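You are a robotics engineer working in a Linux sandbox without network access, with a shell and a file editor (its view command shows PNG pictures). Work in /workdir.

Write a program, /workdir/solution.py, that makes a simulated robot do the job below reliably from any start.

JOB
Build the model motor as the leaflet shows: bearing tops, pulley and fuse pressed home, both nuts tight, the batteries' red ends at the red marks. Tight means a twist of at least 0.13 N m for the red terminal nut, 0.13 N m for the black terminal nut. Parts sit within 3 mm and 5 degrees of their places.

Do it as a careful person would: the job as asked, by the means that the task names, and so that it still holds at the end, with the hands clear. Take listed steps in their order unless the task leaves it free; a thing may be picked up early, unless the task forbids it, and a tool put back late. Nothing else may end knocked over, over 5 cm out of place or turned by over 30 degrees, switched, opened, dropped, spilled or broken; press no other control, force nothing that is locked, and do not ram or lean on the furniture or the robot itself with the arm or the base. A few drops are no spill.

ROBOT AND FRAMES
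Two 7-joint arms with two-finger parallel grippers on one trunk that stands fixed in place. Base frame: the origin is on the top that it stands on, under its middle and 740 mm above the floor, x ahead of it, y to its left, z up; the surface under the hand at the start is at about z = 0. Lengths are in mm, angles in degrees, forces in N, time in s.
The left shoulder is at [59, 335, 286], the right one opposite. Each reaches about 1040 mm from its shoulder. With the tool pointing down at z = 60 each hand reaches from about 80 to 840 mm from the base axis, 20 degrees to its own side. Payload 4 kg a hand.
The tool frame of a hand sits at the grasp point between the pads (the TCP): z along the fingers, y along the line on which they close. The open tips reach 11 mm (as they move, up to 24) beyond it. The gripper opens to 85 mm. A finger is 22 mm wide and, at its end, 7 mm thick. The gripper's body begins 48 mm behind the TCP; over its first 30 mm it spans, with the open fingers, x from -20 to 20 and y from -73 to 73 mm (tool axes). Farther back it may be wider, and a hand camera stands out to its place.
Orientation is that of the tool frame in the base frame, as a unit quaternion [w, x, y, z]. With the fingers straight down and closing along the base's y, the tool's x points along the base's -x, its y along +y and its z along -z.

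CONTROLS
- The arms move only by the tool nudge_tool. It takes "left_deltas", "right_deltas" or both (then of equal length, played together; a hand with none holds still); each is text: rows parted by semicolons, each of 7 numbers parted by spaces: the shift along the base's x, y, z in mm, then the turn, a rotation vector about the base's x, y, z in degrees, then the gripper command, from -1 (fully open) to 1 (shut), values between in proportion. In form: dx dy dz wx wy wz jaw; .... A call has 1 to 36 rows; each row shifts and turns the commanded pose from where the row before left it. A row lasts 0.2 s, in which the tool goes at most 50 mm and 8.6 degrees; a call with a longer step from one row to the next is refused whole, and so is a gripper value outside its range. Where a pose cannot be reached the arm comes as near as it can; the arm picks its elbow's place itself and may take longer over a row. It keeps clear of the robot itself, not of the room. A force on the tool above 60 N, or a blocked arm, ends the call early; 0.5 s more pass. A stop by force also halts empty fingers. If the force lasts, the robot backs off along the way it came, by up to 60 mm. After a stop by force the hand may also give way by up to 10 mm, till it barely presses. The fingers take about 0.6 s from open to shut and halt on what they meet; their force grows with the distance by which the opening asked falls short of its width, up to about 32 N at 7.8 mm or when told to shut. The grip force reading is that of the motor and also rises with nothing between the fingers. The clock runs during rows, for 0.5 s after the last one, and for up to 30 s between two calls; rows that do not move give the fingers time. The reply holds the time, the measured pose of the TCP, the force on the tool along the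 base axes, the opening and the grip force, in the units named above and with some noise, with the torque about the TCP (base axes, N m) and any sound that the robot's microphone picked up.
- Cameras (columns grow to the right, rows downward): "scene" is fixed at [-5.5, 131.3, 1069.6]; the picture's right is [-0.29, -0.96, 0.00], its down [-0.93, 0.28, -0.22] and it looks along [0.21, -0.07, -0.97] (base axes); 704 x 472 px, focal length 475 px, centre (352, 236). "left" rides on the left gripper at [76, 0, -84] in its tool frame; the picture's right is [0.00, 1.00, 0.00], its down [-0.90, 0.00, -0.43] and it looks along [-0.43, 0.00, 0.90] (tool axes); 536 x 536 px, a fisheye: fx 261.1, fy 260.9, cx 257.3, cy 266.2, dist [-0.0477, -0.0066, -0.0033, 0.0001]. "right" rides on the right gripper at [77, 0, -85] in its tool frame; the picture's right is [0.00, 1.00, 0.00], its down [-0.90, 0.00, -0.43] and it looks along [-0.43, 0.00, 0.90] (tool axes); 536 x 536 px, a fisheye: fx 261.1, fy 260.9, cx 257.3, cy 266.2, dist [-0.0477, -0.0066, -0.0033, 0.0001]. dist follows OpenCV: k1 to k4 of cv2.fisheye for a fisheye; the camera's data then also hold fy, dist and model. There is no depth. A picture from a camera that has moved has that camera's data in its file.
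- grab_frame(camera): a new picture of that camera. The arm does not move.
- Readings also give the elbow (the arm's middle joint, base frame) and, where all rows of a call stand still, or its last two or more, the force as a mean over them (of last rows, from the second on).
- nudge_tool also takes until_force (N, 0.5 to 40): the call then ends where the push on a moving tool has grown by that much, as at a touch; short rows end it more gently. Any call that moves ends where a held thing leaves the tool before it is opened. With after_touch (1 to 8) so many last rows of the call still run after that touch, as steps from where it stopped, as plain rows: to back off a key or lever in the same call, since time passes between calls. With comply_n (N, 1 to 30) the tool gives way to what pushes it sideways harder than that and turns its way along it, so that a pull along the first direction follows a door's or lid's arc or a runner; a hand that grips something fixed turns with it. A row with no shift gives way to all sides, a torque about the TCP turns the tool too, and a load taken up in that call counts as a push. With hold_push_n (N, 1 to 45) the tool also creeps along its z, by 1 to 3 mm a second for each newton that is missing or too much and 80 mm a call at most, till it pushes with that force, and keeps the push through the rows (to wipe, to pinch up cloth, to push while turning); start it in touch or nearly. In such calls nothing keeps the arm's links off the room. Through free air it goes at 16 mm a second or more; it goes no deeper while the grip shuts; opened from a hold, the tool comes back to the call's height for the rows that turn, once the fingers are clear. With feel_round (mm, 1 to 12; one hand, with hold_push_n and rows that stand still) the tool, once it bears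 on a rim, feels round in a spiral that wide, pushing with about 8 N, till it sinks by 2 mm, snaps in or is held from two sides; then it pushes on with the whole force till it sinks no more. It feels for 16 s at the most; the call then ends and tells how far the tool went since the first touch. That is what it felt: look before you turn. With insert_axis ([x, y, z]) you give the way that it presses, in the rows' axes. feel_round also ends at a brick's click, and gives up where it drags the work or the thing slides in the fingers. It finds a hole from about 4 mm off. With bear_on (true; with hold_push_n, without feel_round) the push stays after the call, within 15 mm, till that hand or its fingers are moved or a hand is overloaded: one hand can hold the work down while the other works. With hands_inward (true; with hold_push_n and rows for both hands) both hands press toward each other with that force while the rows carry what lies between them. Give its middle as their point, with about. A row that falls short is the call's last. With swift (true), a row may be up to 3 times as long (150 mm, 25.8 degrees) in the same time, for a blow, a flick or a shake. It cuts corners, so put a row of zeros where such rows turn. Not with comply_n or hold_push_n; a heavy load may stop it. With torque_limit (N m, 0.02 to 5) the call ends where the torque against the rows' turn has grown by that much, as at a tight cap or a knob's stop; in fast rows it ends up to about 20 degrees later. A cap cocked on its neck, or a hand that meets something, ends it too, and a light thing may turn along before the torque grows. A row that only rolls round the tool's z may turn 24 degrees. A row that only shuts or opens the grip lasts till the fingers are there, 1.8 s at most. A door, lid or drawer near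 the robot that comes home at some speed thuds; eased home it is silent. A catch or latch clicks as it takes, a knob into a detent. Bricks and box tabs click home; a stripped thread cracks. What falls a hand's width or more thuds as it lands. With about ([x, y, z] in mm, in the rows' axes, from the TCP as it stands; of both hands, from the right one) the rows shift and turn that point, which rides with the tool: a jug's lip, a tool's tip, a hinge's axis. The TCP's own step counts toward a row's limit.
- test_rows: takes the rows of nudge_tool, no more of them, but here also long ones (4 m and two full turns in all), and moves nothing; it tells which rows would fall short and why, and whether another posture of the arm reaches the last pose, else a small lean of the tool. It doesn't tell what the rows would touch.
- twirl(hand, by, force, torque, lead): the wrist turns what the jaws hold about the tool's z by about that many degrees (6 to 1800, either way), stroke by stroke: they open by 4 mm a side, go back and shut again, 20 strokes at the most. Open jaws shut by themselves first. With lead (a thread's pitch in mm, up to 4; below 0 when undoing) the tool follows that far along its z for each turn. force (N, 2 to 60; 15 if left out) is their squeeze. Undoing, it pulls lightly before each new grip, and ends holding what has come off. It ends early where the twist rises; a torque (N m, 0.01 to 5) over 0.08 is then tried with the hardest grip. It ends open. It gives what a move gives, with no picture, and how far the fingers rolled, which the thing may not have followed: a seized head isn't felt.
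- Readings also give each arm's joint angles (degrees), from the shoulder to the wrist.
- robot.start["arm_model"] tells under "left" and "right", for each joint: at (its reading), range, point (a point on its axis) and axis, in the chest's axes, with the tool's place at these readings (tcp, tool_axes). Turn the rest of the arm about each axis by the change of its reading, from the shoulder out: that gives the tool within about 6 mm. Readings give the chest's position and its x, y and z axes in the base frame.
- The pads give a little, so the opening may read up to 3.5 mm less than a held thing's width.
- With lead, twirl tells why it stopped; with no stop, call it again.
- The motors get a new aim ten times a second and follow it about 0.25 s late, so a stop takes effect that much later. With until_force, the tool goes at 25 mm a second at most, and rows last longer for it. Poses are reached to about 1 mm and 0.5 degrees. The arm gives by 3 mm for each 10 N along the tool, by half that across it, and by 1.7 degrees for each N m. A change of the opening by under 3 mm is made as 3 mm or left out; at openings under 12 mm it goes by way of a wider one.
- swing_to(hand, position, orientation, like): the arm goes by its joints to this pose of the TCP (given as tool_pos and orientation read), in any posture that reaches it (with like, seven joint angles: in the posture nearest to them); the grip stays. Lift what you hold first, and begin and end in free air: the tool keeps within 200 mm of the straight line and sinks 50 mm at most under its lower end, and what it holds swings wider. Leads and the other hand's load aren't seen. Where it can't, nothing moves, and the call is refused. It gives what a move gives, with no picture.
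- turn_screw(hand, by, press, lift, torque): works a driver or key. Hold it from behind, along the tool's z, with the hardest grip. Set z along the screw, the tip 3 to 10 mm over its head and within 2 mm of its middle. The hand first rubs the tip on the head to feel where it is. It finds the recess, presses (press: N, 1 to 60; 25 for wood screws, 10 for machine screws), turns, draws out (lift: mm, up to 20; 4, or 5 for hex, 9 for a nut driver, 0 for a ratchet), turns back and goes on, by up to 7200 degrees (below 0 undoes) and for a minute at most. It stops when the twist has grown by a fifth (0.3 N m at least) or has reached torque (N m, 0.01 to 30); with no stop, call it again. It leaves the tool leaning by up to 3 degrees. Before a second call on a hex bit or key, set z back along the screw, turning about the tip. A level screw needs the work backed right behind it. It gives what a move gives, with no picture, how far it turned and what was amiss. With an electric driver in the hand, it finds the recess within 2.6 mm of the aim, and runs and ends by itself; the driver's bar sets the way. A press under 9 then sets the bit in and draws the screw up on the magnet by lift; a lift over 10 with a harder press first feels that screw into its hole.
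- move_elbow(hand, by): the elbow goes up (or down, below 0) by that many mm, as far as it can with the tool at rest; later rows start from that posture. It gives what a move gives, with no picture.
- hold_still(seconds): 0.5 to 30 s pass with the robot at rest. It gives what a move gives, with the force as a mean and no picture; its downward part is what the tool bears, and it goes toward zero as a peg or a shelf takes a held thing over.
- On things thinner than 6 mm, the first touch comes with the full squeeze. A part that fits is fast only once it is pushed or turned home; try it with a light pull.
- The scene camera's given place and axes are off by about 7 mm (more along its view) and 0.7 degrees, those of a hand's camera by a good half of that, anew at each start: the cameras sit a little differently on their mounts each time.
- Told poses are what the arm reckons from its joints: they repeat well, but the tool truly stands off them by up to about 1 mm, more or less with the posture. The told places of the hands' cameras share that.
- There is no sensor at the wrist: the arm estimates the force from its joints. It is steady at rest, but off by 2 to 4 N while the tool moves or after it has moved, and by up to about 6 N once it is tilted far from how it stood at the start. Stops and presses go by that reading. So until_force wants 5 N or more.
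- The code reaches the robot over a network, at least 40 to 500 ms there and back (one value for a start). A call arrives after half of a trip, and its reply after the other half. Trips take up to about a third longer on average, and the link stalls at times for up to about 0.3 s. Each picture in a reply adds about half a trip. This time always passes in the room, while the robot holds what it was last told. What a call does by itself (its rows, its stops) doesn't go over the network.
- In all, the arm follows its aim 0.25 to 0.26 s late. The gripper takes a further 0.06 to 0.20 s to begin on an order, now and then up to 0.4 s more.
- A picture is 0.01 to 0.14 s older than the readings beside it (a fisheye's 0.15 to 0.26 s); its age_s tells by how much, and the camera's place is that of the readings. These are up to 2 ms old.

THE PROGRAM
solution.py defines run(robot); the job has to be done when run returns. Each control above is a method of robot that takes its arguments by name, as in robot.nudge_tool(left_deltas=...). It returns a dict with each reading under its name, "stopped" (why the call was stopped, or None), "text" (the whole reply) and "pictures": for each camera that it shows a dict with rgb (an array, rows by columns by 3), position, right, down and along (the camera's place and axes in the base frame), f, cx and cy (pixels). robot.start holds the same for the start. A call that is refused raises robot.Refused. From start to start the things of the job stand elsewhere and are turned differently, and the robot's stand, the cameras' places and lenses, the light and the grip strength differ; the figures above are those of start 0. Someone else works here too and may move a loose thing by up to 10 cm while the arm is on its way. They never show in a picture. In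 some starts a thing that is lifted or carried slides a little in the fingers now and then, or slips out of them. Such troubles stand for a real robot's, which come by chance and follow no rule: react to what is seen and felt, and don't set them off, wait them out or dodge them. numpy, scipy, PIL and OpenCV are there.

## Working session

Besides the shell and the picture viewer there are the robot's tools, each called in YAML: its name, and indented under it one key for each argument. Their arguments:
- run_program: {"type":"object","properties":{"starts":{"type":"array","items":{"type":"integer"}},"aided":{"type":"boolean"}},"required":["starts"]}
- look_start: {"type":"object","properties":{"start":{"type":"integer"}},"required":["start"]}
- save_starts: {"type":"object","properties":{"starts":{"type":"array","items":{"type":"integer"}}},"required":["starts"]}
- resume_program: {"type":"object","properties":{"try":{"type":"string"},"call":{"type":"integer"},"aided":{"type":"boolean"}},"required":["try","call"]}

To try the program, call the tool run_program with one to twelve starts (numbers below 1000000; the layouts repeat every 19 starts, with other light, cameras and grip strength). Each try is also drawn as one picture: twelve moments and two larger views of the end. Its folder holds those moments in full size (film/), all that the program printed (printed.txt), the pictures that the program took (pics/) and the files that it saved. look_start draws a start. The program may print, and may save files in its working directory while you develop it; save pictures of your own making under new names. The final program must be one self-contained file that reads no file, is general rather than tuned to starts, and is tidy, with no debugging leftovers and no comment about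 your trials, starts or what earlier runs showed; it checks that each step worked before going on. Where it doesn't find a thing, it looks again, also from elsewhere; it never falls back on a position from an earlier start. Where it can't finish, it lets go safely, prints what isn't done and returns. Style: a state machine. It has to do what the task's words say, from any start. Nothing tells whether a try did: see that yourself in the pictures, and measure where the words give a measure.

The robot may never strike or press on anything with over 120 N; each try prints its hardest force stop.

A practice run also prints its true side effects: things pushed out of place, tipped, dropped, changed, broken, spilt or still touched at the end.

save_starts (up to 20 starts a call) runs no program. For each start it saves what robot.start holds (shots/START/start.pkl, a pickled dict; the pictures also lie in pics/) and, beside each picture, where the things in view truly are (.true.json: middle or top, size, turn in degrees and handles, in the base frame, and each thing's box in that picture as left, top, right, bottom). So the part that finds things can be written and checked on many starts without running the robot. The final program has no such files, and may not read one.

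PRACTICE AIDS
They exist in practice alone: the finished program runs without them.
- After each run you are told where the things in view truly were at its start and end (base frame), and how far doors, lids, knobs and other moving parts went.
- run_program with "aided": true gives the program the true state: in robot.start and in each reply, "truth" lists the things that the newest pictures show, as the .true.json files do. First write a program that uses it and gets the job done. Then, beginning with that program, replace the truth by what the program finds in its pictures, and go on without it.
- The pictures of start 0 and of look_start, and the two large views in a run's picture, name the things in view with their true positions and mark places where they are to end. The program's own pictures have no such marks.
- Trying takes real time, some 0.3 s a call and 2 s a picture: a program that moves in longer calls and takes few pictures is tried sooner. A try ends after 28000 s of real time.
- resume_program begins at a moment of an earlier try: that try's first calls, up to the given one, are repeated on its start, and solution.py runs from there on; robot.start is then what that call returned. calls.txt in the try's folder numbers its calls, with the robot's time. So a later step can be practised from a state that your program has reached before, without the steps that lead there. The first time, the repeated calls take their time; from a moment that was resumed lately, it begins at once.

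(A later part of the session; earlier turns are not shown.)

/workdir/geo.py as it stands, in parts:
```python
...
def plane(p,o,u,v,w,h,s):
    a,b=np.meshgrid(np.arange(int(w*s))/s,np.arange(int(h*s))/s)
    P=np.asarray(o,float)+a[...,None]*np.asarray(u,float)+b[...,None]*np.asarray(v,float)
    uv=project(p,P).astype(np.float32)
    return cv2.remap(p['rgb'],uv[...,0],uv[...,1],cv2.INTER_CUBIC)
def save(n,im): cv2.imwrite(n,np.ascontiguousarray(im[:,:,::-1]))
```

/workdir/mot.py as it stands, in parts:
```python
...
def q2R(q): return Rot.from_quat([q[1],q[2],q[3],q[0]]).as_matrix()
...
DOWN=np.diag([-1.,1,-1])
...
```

View /workdir/runs/005_start17/film.png

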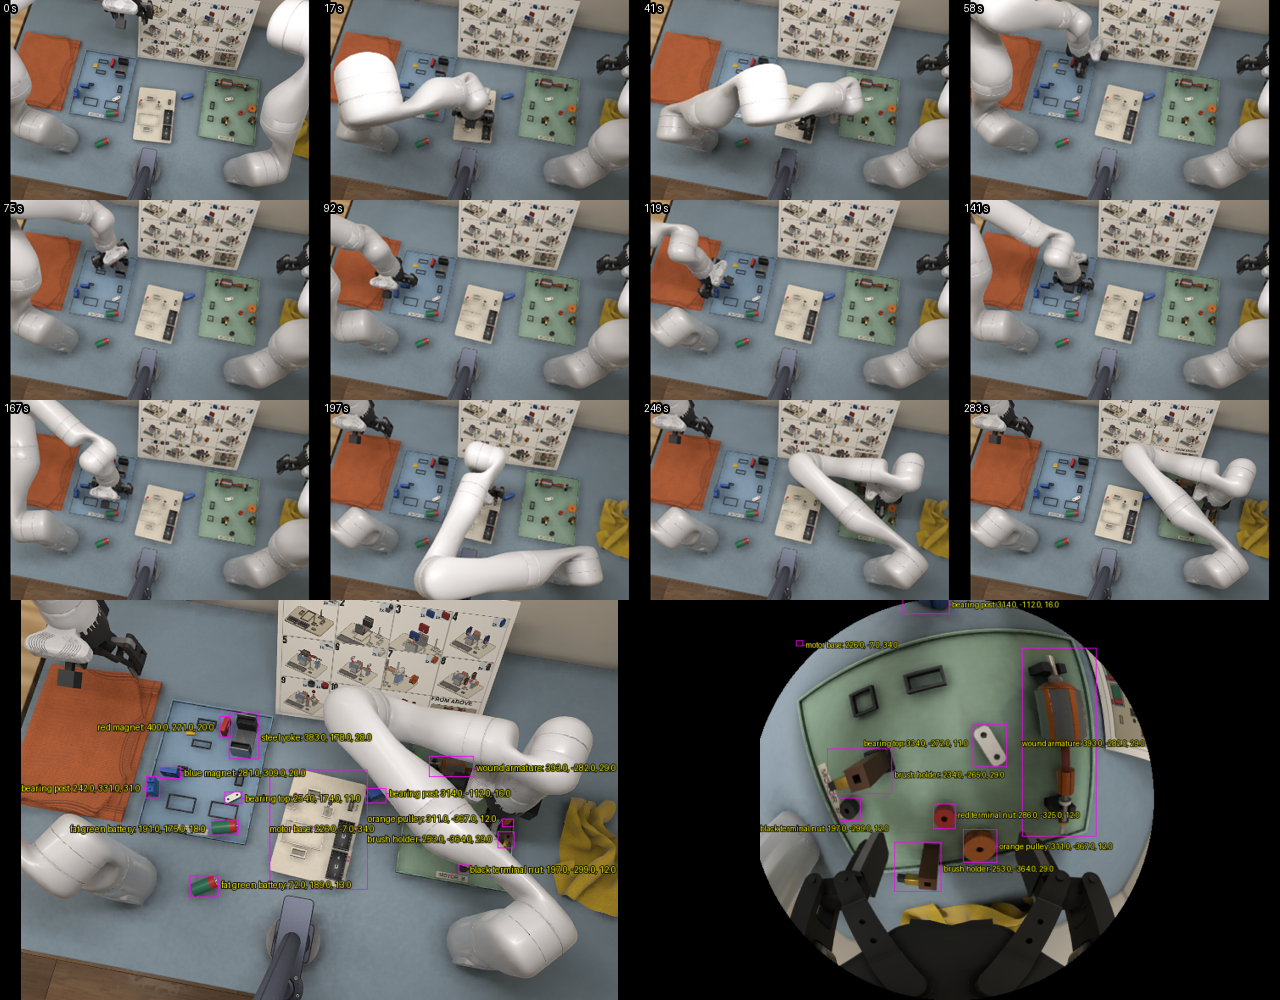

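```bash
cd /workdir; python3 -c "
import pickle,glob,os
from mot import *
for f in sorted(glob.glob('runs/005_start17/*.pkl'),key=os.path.getmtime):
    p=pickle.load(open(f,'rb')); R=q2R(p['q'])@DOWN
    print(os.path.basename(f),p['tcp'],Rot.from_matrix(R).as_euler('ZYX',degrees=True).round(0),p['j'])
"
```

```text
baseL0.pkl [250.4   9.7  91. ] [0. 0. 0.] [38.9, 30.7, -27.6, 117.2, 23.0, 37.3, 98.2]
baseL1.pkl [240.9  32.9  91.2] [45.  0.  0.] [47.3, 26.4, -14.5, 121.8, 11.5, 33.2, 65.0]
baseL2.pkl [217.8  42.5  90.9] [90.  0.  0.] [58.6, 23.7, -2.8, 125.8, 1.8, 30.5, 27.4]
baseL3.pkl [195.1  33.2  91. ] [135.   0.   0.] [72.5, 23.3, 9.4, 126.6, -7.4, 30.4, -12.4]
baseL4.pkl [185.5   9.8  91.3] [-180.    0.    0.] [86.1, 25.7, 23.3, 123.9, -18.2, 33.4, -49.6]
baseL5.pkl [195.5 -12.7  91.3] [-135.    0.    0.] [95.0, 30.1, 36.5, 119.8, -28.4, 38.5, -84.4]
baseL6.pkl [217.4 -22.7  91.6] [-90.  -0.   0.] [99.2, 35.0, 47.9, 116.7, -37.4, 44.5, -118.3]
baseLt0.pkl [157.3  46.8  85.1] [90. -0.  0.] [77.9, 22.0, 9.2, 131.5, -7.9, 27.0, 27.5]
baseLt1.pkl [277.4  46.3  85.2] [90. -0.  0.] [59.4, 26.9, 9.6, 121.2, -8.3, 32.6, 45.9]
baseLt2.pkl [277.3 126.3  84.7] [90. -0.  0.] [49.5, 22.1, 8.4, 131.6, -7.2, 26.8, 54.7]
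baseLt3.pkl [157.5 126.9  85.1] [90. -0.  0.] [70.2, 16.1, 7.6, 143.9, -6.4, 20.3, 33.0]
baseLo0.pkl [217.4 -14.1  75.3] [ 90. -25.  -0.] [80.6, 44.0, 14.4, 94.9, -0.9, 65.4, 22.2]
baseLo1.pkl [215.5  10.8  75.9] [  0. -25.   0.] [94.5, 30.1, 12.0, 129.4, 46.8, 26.4, 52.3]
yoke0.pkl [459.4 178.3  75.1] [ 0. -0.  0.] [5.8, 36.5, -21.8, 107.7, 20.6, 39.8, 140.1]
yoke1.pkl [365.  178.1  75.1] [ 0. -0.  0.] [9.8, 29.2, -22.2, 123.8, 21.6, 30.8, 131.7]
yoke2.pkl [383.  159.9  75.5] [90. -0.  0.] [30.6, 29.0, 4.0, 119.9, -3.7, 31.7, 66.0]
yoke3.pkl [400.7 178.   75.7] [-180.   -0.    0.] [44.3, 31.3, 28.5, 119.5, -26.1, 35.2, 2.1]
redm0.pkl [475.7 221.6  75.3] [0. 0. 0.] [-0.1, 36.6, -21.5, 107.2, 20.1, 40.0, 146.6]
redm1.pkl [377.4 221.5  75.1] [0. 0. 0.] [2.2, 28.8, -22.0, 124.8, 21.3, 30.2, 139.4]
redm2.pkl [399.1 199.9  75.6] [90. -0.  0.] [24.0, 28.8, 4.4, 120.3, -4.1, 31.4, 73.4]
redm3.pkl [420.1 221.4  75.8] [180.  -0.   0.] [37.2, 31.6, 28.8, 118.8, -26.2, 35.8, 9.6]
bluem0.pkl [356.  310.4  75.7] [ 0. -0. -0.] [-14.3, 25.6, -23.0, 131.9, 22.7, 25.9, 152.5]
bluem1.pkl [277.1 310.1  75.6] [ 0. -0. -0.] [-16.8, 20.3, -26.9, 145.1, 29.2, 18.7, 143.1]
bluem2.pkl [280.6 287.3  76. ] [90.  0.  0.] [7.5, 18.4, -3.7, 144.2, 3.4, 17.7, 76.1]
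bluem3.pkl [302.3 308.6  75.9] [180.   0.   0.] [21.8, 20.0, 21.8, 142.1, -21.8, 20.6, 19.7]
post0.pkl [316.7 330.3  75.6] [-0.  0.  0.] [-22.6, 23.8, -28.6, 138.0, 28.9, 23.9, 149.6]
post1.pkl [274.6 330.6  75.5] [-0.  0.  0.] [-29.6, 22.4, -37.1, 144.9, 38.7, 21.8, 138.2]
post2.pkl [267.3 325.7  77.2] [31.  1.  1.] [-51.4, 52.0, -86.1, 145.0, 67.6, 57.8, 64.0]
post3.pkl [266.  327.9  79. ] [112.  -0.   1.] [-53.0, 51.5, -86.3, 144.9, 66.7, 57.2, -15.9]
top0.pkl [330.4 175.5  76.2] [ 0. -0. -0.] [-19.5, 68.4, -91.2, 128.2, 72.2, 77.6, 72.9]
top1.pkl [225.9 174.3  75.9] [ 0.  0. -0.] [-8.6, 62.9, -93.5, 142.6, 70.4, 70.7, 48.4]
top2.pkl [255.3 145.3  76.1] [90. -0. -0.] [-6.4, 50.4, -78.1, 135.4, 66.1, 55.9, -27.2]
top3.pkl [283.5 174.2  76.1] [-180.   -0.   -0.] [-8.7, 36.9, -60.5, 134.9, 55.5, 39.4, -94.6]
fuse0.pkl [461.3 289.8  76.2] [-0. -0. -0.] [-38.5, 72.0, -88.6, 111.4, 73.6, 82.2, 108.6]
fuse1.pkl [352.4 289.9  75.9] [-0. -0. -0.] [-41.9, 68.5, -92.4, 130.9, 72.0, 77.7, 92.5]
fuse2.pkl [385.1 257.2  76.5] [90.  0. -0.] [-34.7, 56.8, -78.4, 124.3, 66.6, 63.4, 9.4]
fuse3.pkl [417.2 289.7  76. ] [180.   0.  -0.] [-34.0, 45.6, -61.3, 119.7, 55.2, 50.1, -60.8]
bat0.pkl [266.3 174.4  75.9] [ 0. -0.  0.] [-13.8, 63.1, -90.7, 137.3, 70.6, 71.3, 59.2]
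bat1.pkl [200.8 173.3  77. ] [-0.  0.  0.] [-4.8, 52.3, -86.2, 145.0, 68.4, 57.9, 47.6]
bat2.pkl [191.4 151.6  75.3] [90.  0. -0.] [5.9, 35.9, -66.5, 143.7, 61.7, 37.7, -33.6]
bat3.pkl [215.9 175.5  75.5] [-180.   -0.    0.] [10.8, 24.1, -42.6, 144.4, 43.8, 23.4, -92.3]
baseR0.pkl [276.6 -10.2 126.3] [ 0. -0.  0.] [106.3, 58.0, 92.0, 115.0, -59.9, 78.6, -173.8]
baseR1.pkl [273.6 -10.9 124.1] [-4. -0.  0.] [106.5, 62.3, 96.0, 115.5, -62.4, 83.2, -175.2]
baseR2.pkl [273.4  -9.9 124.2] [-4. -0.  0.] [106.6, 62.3, 96.0, 115.4, -62.4, 83.3, -175.4]
baseR3.pkl [273.4  -9.9 124.2] [-4. -0.  0.] [106.6, 62.3, 96.0, 115.4, -62.4, 83.3, -175.4]
baseR4.pkl [272.1  -9.3 123.7] [-3. -0.  0.] [106.9, 62.2, 95.8, 115.5, -62.4, 83.1, -174.6]
arm0.pkl [ 468.1 -281.8   75.8] [0. 0. 0.] [53.1, 77.7, 99.9, 112.9, -74.6, 94.5, -118.5]
arm1.pkl [ 376.8 -281.1   75.9] [0. 0. 0.] [59.3, 76.4, 104.6, 129.5, -70.0, 92.6, -107.6]
arm2.pkl [ 388.1 -269.9   76.5] [-71.   0.   0.] [54.3, 94.4, 121.0, 127.4, -73.7, 117.4, -175.3]
arm3.pkl [ 387.6 -272.1   76.2] [-72.   0.   0.] [54.1, 94.3, 121.0, 127.5, -73.6, 117.2, -175.3]
lpost0.pkl [ 389.  -104.7   75.5] [-0. -0. -0.] [81.5, 80.0, 102.8, 115.6, -75.3, 96.8, -144.2]
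lpost1.pkl [ 288.3 -105.1   75.6] [-0. -0. -0.] [94.9, 79.7, 107.7, 129.8, -70.6, 96.4, -142.7]
lpost2.pkl [298.7 -97.4  75.4] [-37.   0.   0.] [88.5, 94.6, 121.1, 127.5, -73.8, 117.3, -175.6]
lpost3.pkl [297.8 -99.4  76.5] [-38.   0.   0.] [88.1, 94.2, 121.1, 128.1, -73.5, 117.2, -175.1]
hold0.pkl [ 309.8 -265.1   76.1] [-0. -0. -0.] [67.7, 72.8, 108.1, 140.8, -65.6, 87.5, -104.7]
hold1.pkl [ 281.2 -264.6   76.8] [-0.  0. -0.] [63.2, 87.0, 124.5, 144.9, -58.9, 106.3, -92.8]
hold2.pkl [ 276.6 -262.3   77.5] [-8.  0. -0.] [58.2, 95.2, 134.1, 145.0, -53.6, 118.1, -93.5]
hold3.pkl [ 275.9 -262.4   77.7] [-16.   1.  -0.] [58.3, 95.0, 134.0, 145.0, -53.5, 117.9, -102.2]
pul0.pkl [ 386.3 -366.6   75.7] [0. 0. 0.] [44.7, 73.7, 101.7, 128.2, -69.9, 88.8, -94.9]
pul1.pkl [ 283.6 -366.9   75.6] [0. 0. 0.] [19.0, 20.5, 36.5, 145.0, -33.9, 21.9, -132.2]
pul2.pkl [ 310.4 -339.7   75.7] [-90.   0.   0.] [50.0, 74.2, 110.2, 142.1, -64.9, 89.7, -175.1]
pul3.pkl [ 313.1 -344.9   76.1] [-103.    1.    0.] [39.2, 94.4, 129.2, 141.6, -60.4, 117.5, -175.4]
rnut0.pkl [ 362.1 -325.3   75.7] [-0.  0. -0.] [52.5, 75.2, 105.3, 133.0, -68.8, 90.8, -97.7]
rnut1.pkl [ 291.5 -324.9   76.3] [-0.  0. -0.] [54.1, 72.7, 111.3, 145.0, -62.8, 87.4, -86.8]
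rnut2.pkl [ 288.9 -311.6   76.3] [-45.   0.  -0.] [46.1, 25.0, 55.2, 144.8, -46.5, 28.6, -176.0]
rnut3.pkl [ 294.  -317.    76.4] [-102.    0.    0.] [44.8, 94.6, 132.3, 144.4, -56.0, 117.3, -175.6]
```

```bash
cd /workdir; python3 -c "
from geo import *
L=lambda n:pickle.load(open(f'runs/005_start17/{n}.pkl','rb'))
c=lambda n:cv2.resize(L(n)['rgb'][20:380,60:470],None,fx=2,fy=2,interpolation=cv2.INTER_CUBIC)
save('tmp/a.jpg',np.vstack([np.hstack([c('baseL0'),c('baseL2')]),np.hstack([c('baseLo0'),c('baseLo1')])]))
"
```

```text
(no output)
```

View /workdir/tmp/a.jpg

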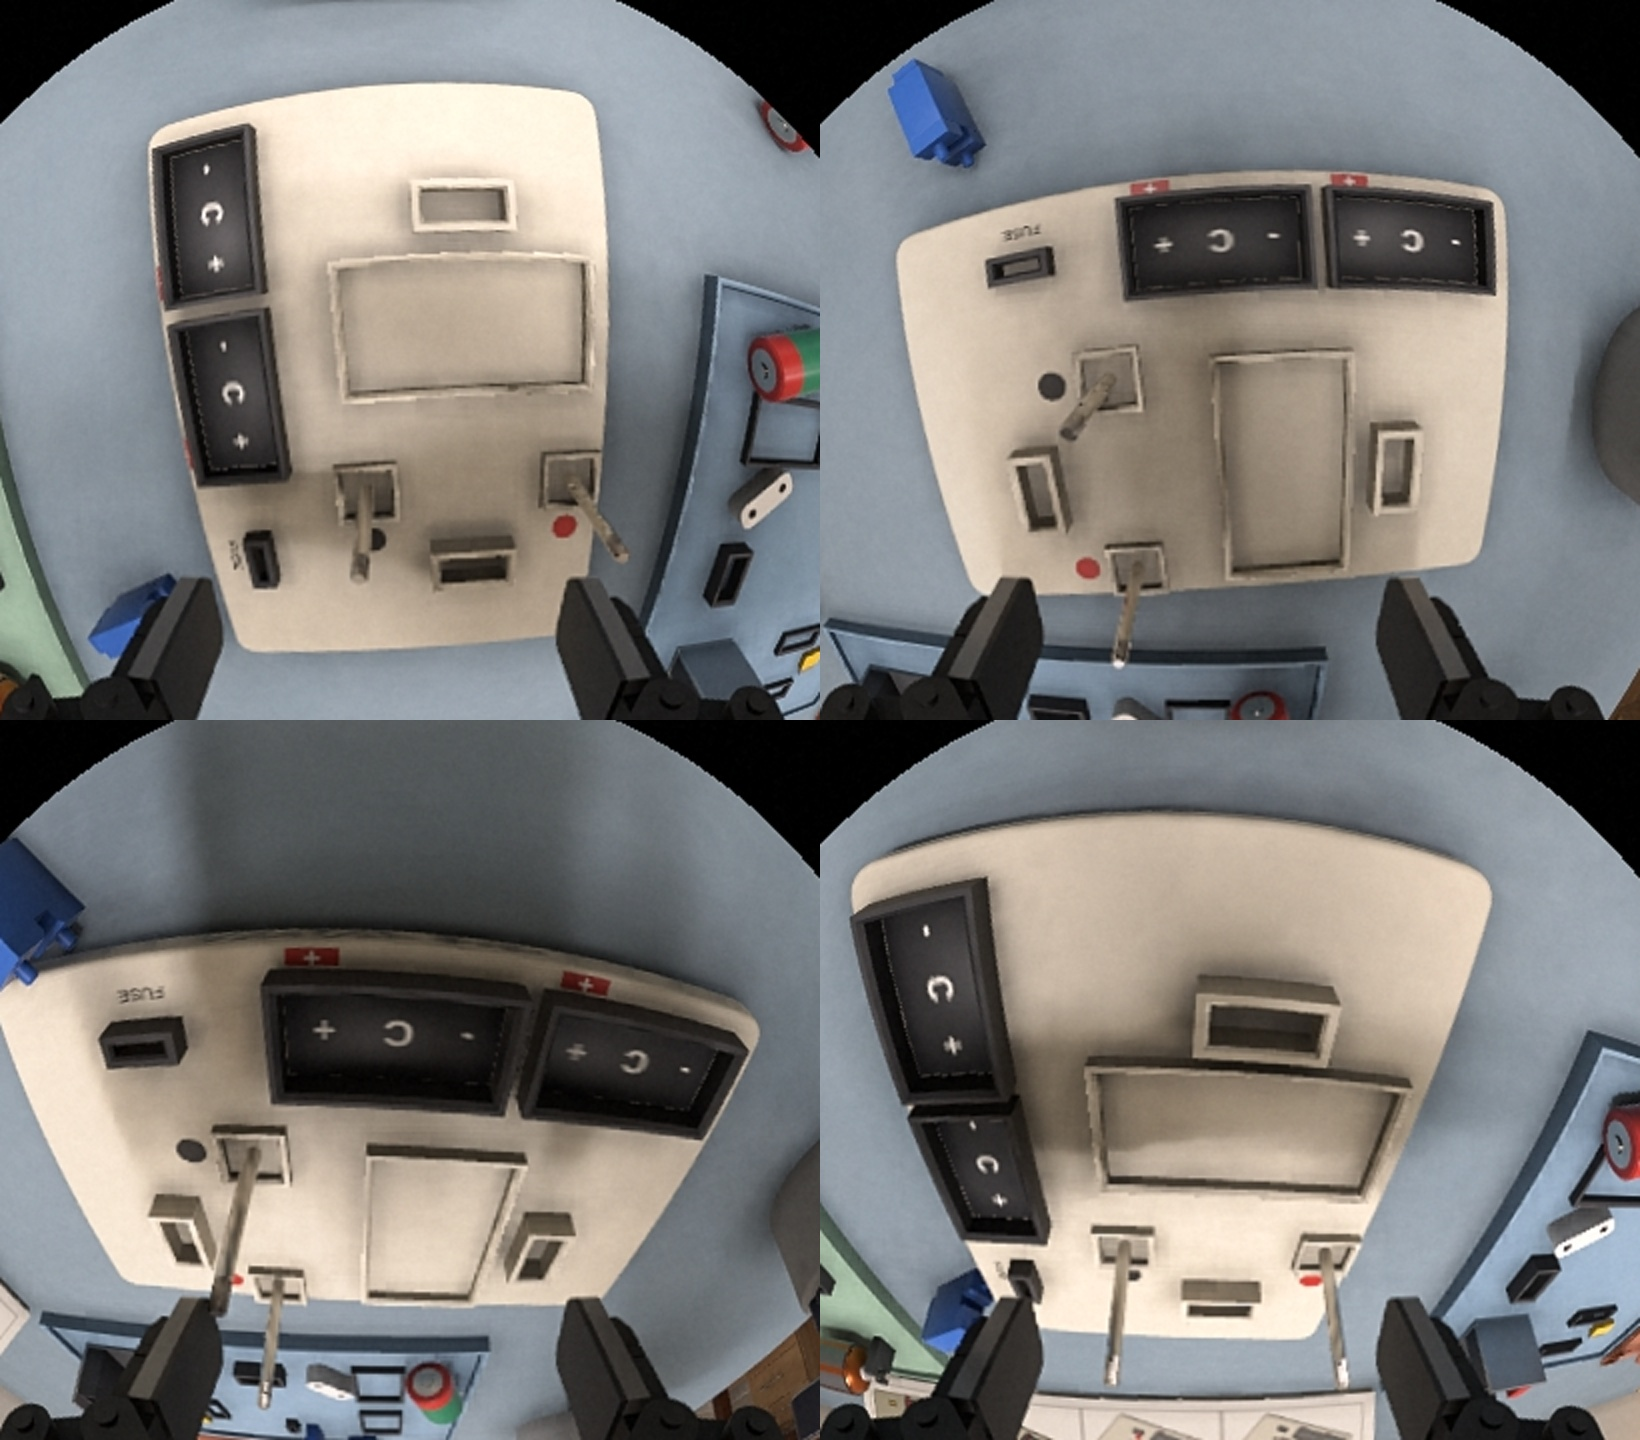

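```bash
cd /workdir; cat >> geo.py <<'EOF'
def zoom(p,T,w=70,n=400,up=None):
    """virtual pinhole view centred on T, w mm wide"""
    T=np.asarray(T,float); a=T-p['position']; a/=np.linalg.norm(a)
    u=np.cross(a,p['down'])*-1; u/=np.linalg.norm(u); v=np.cross(a,u)
    u,v=-u,-v
    return plane(p,T-u*w/2-v*w/2,u,v,w,w,n/w+1e-6)[:n,:n]
EOF
python3 -c "
from geo import *
L=lambda n:pickle.load(open(f'runs/005_start17/{n}.pkl','rb'))
rows=[]
for n,T,w in (('yoke',(383,178,25),110),('redm',(400,221,20),70),('post',(242,331,30),80),('fuse',(385,290,5),50)):
    rows.append(np.hstack([zoom(L(f'{n}{i}'),T,w) for i in range(4)]))
save('tmp/a.jpg',np.vstack(rows))
rows=[]
for n,T,w in (('lpost',(314,-112,16),80),('hold',(234,-265,29),80),('pul',(311,-367,12),50),('rnut',(286,-325,12),40)):
    rows.append(np.hstack([zoom(L(f'{n}{i}'),T,w) for i in range(4)]))
save('tmp/b.jpg',np.vstack(rows))
rows=[]
for n,T,w in (('top',(254,174,10),50),('bat',(191,175,18),80)):
    rows.append(np.hstack([zoom(L(f'{n}{i}'),T,w) for i in range(4)]))
rows.append(np.hstack([zoom(L(f'arm{i}'),(393,-282,29),180,800)[200:600] for i in range(2)]))
rows.append(np.hstack([zoom(L(f'arm{i}'),(393,-282,29),180,400) for i in (2,3)]+[zoom(L('bluem0'),(281,309,20)),zoom(L('bluem1'),(281,309,20))]))
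save('tmp/c.jpg',np.vstack(rows))
"
```

```text
(no output)
```

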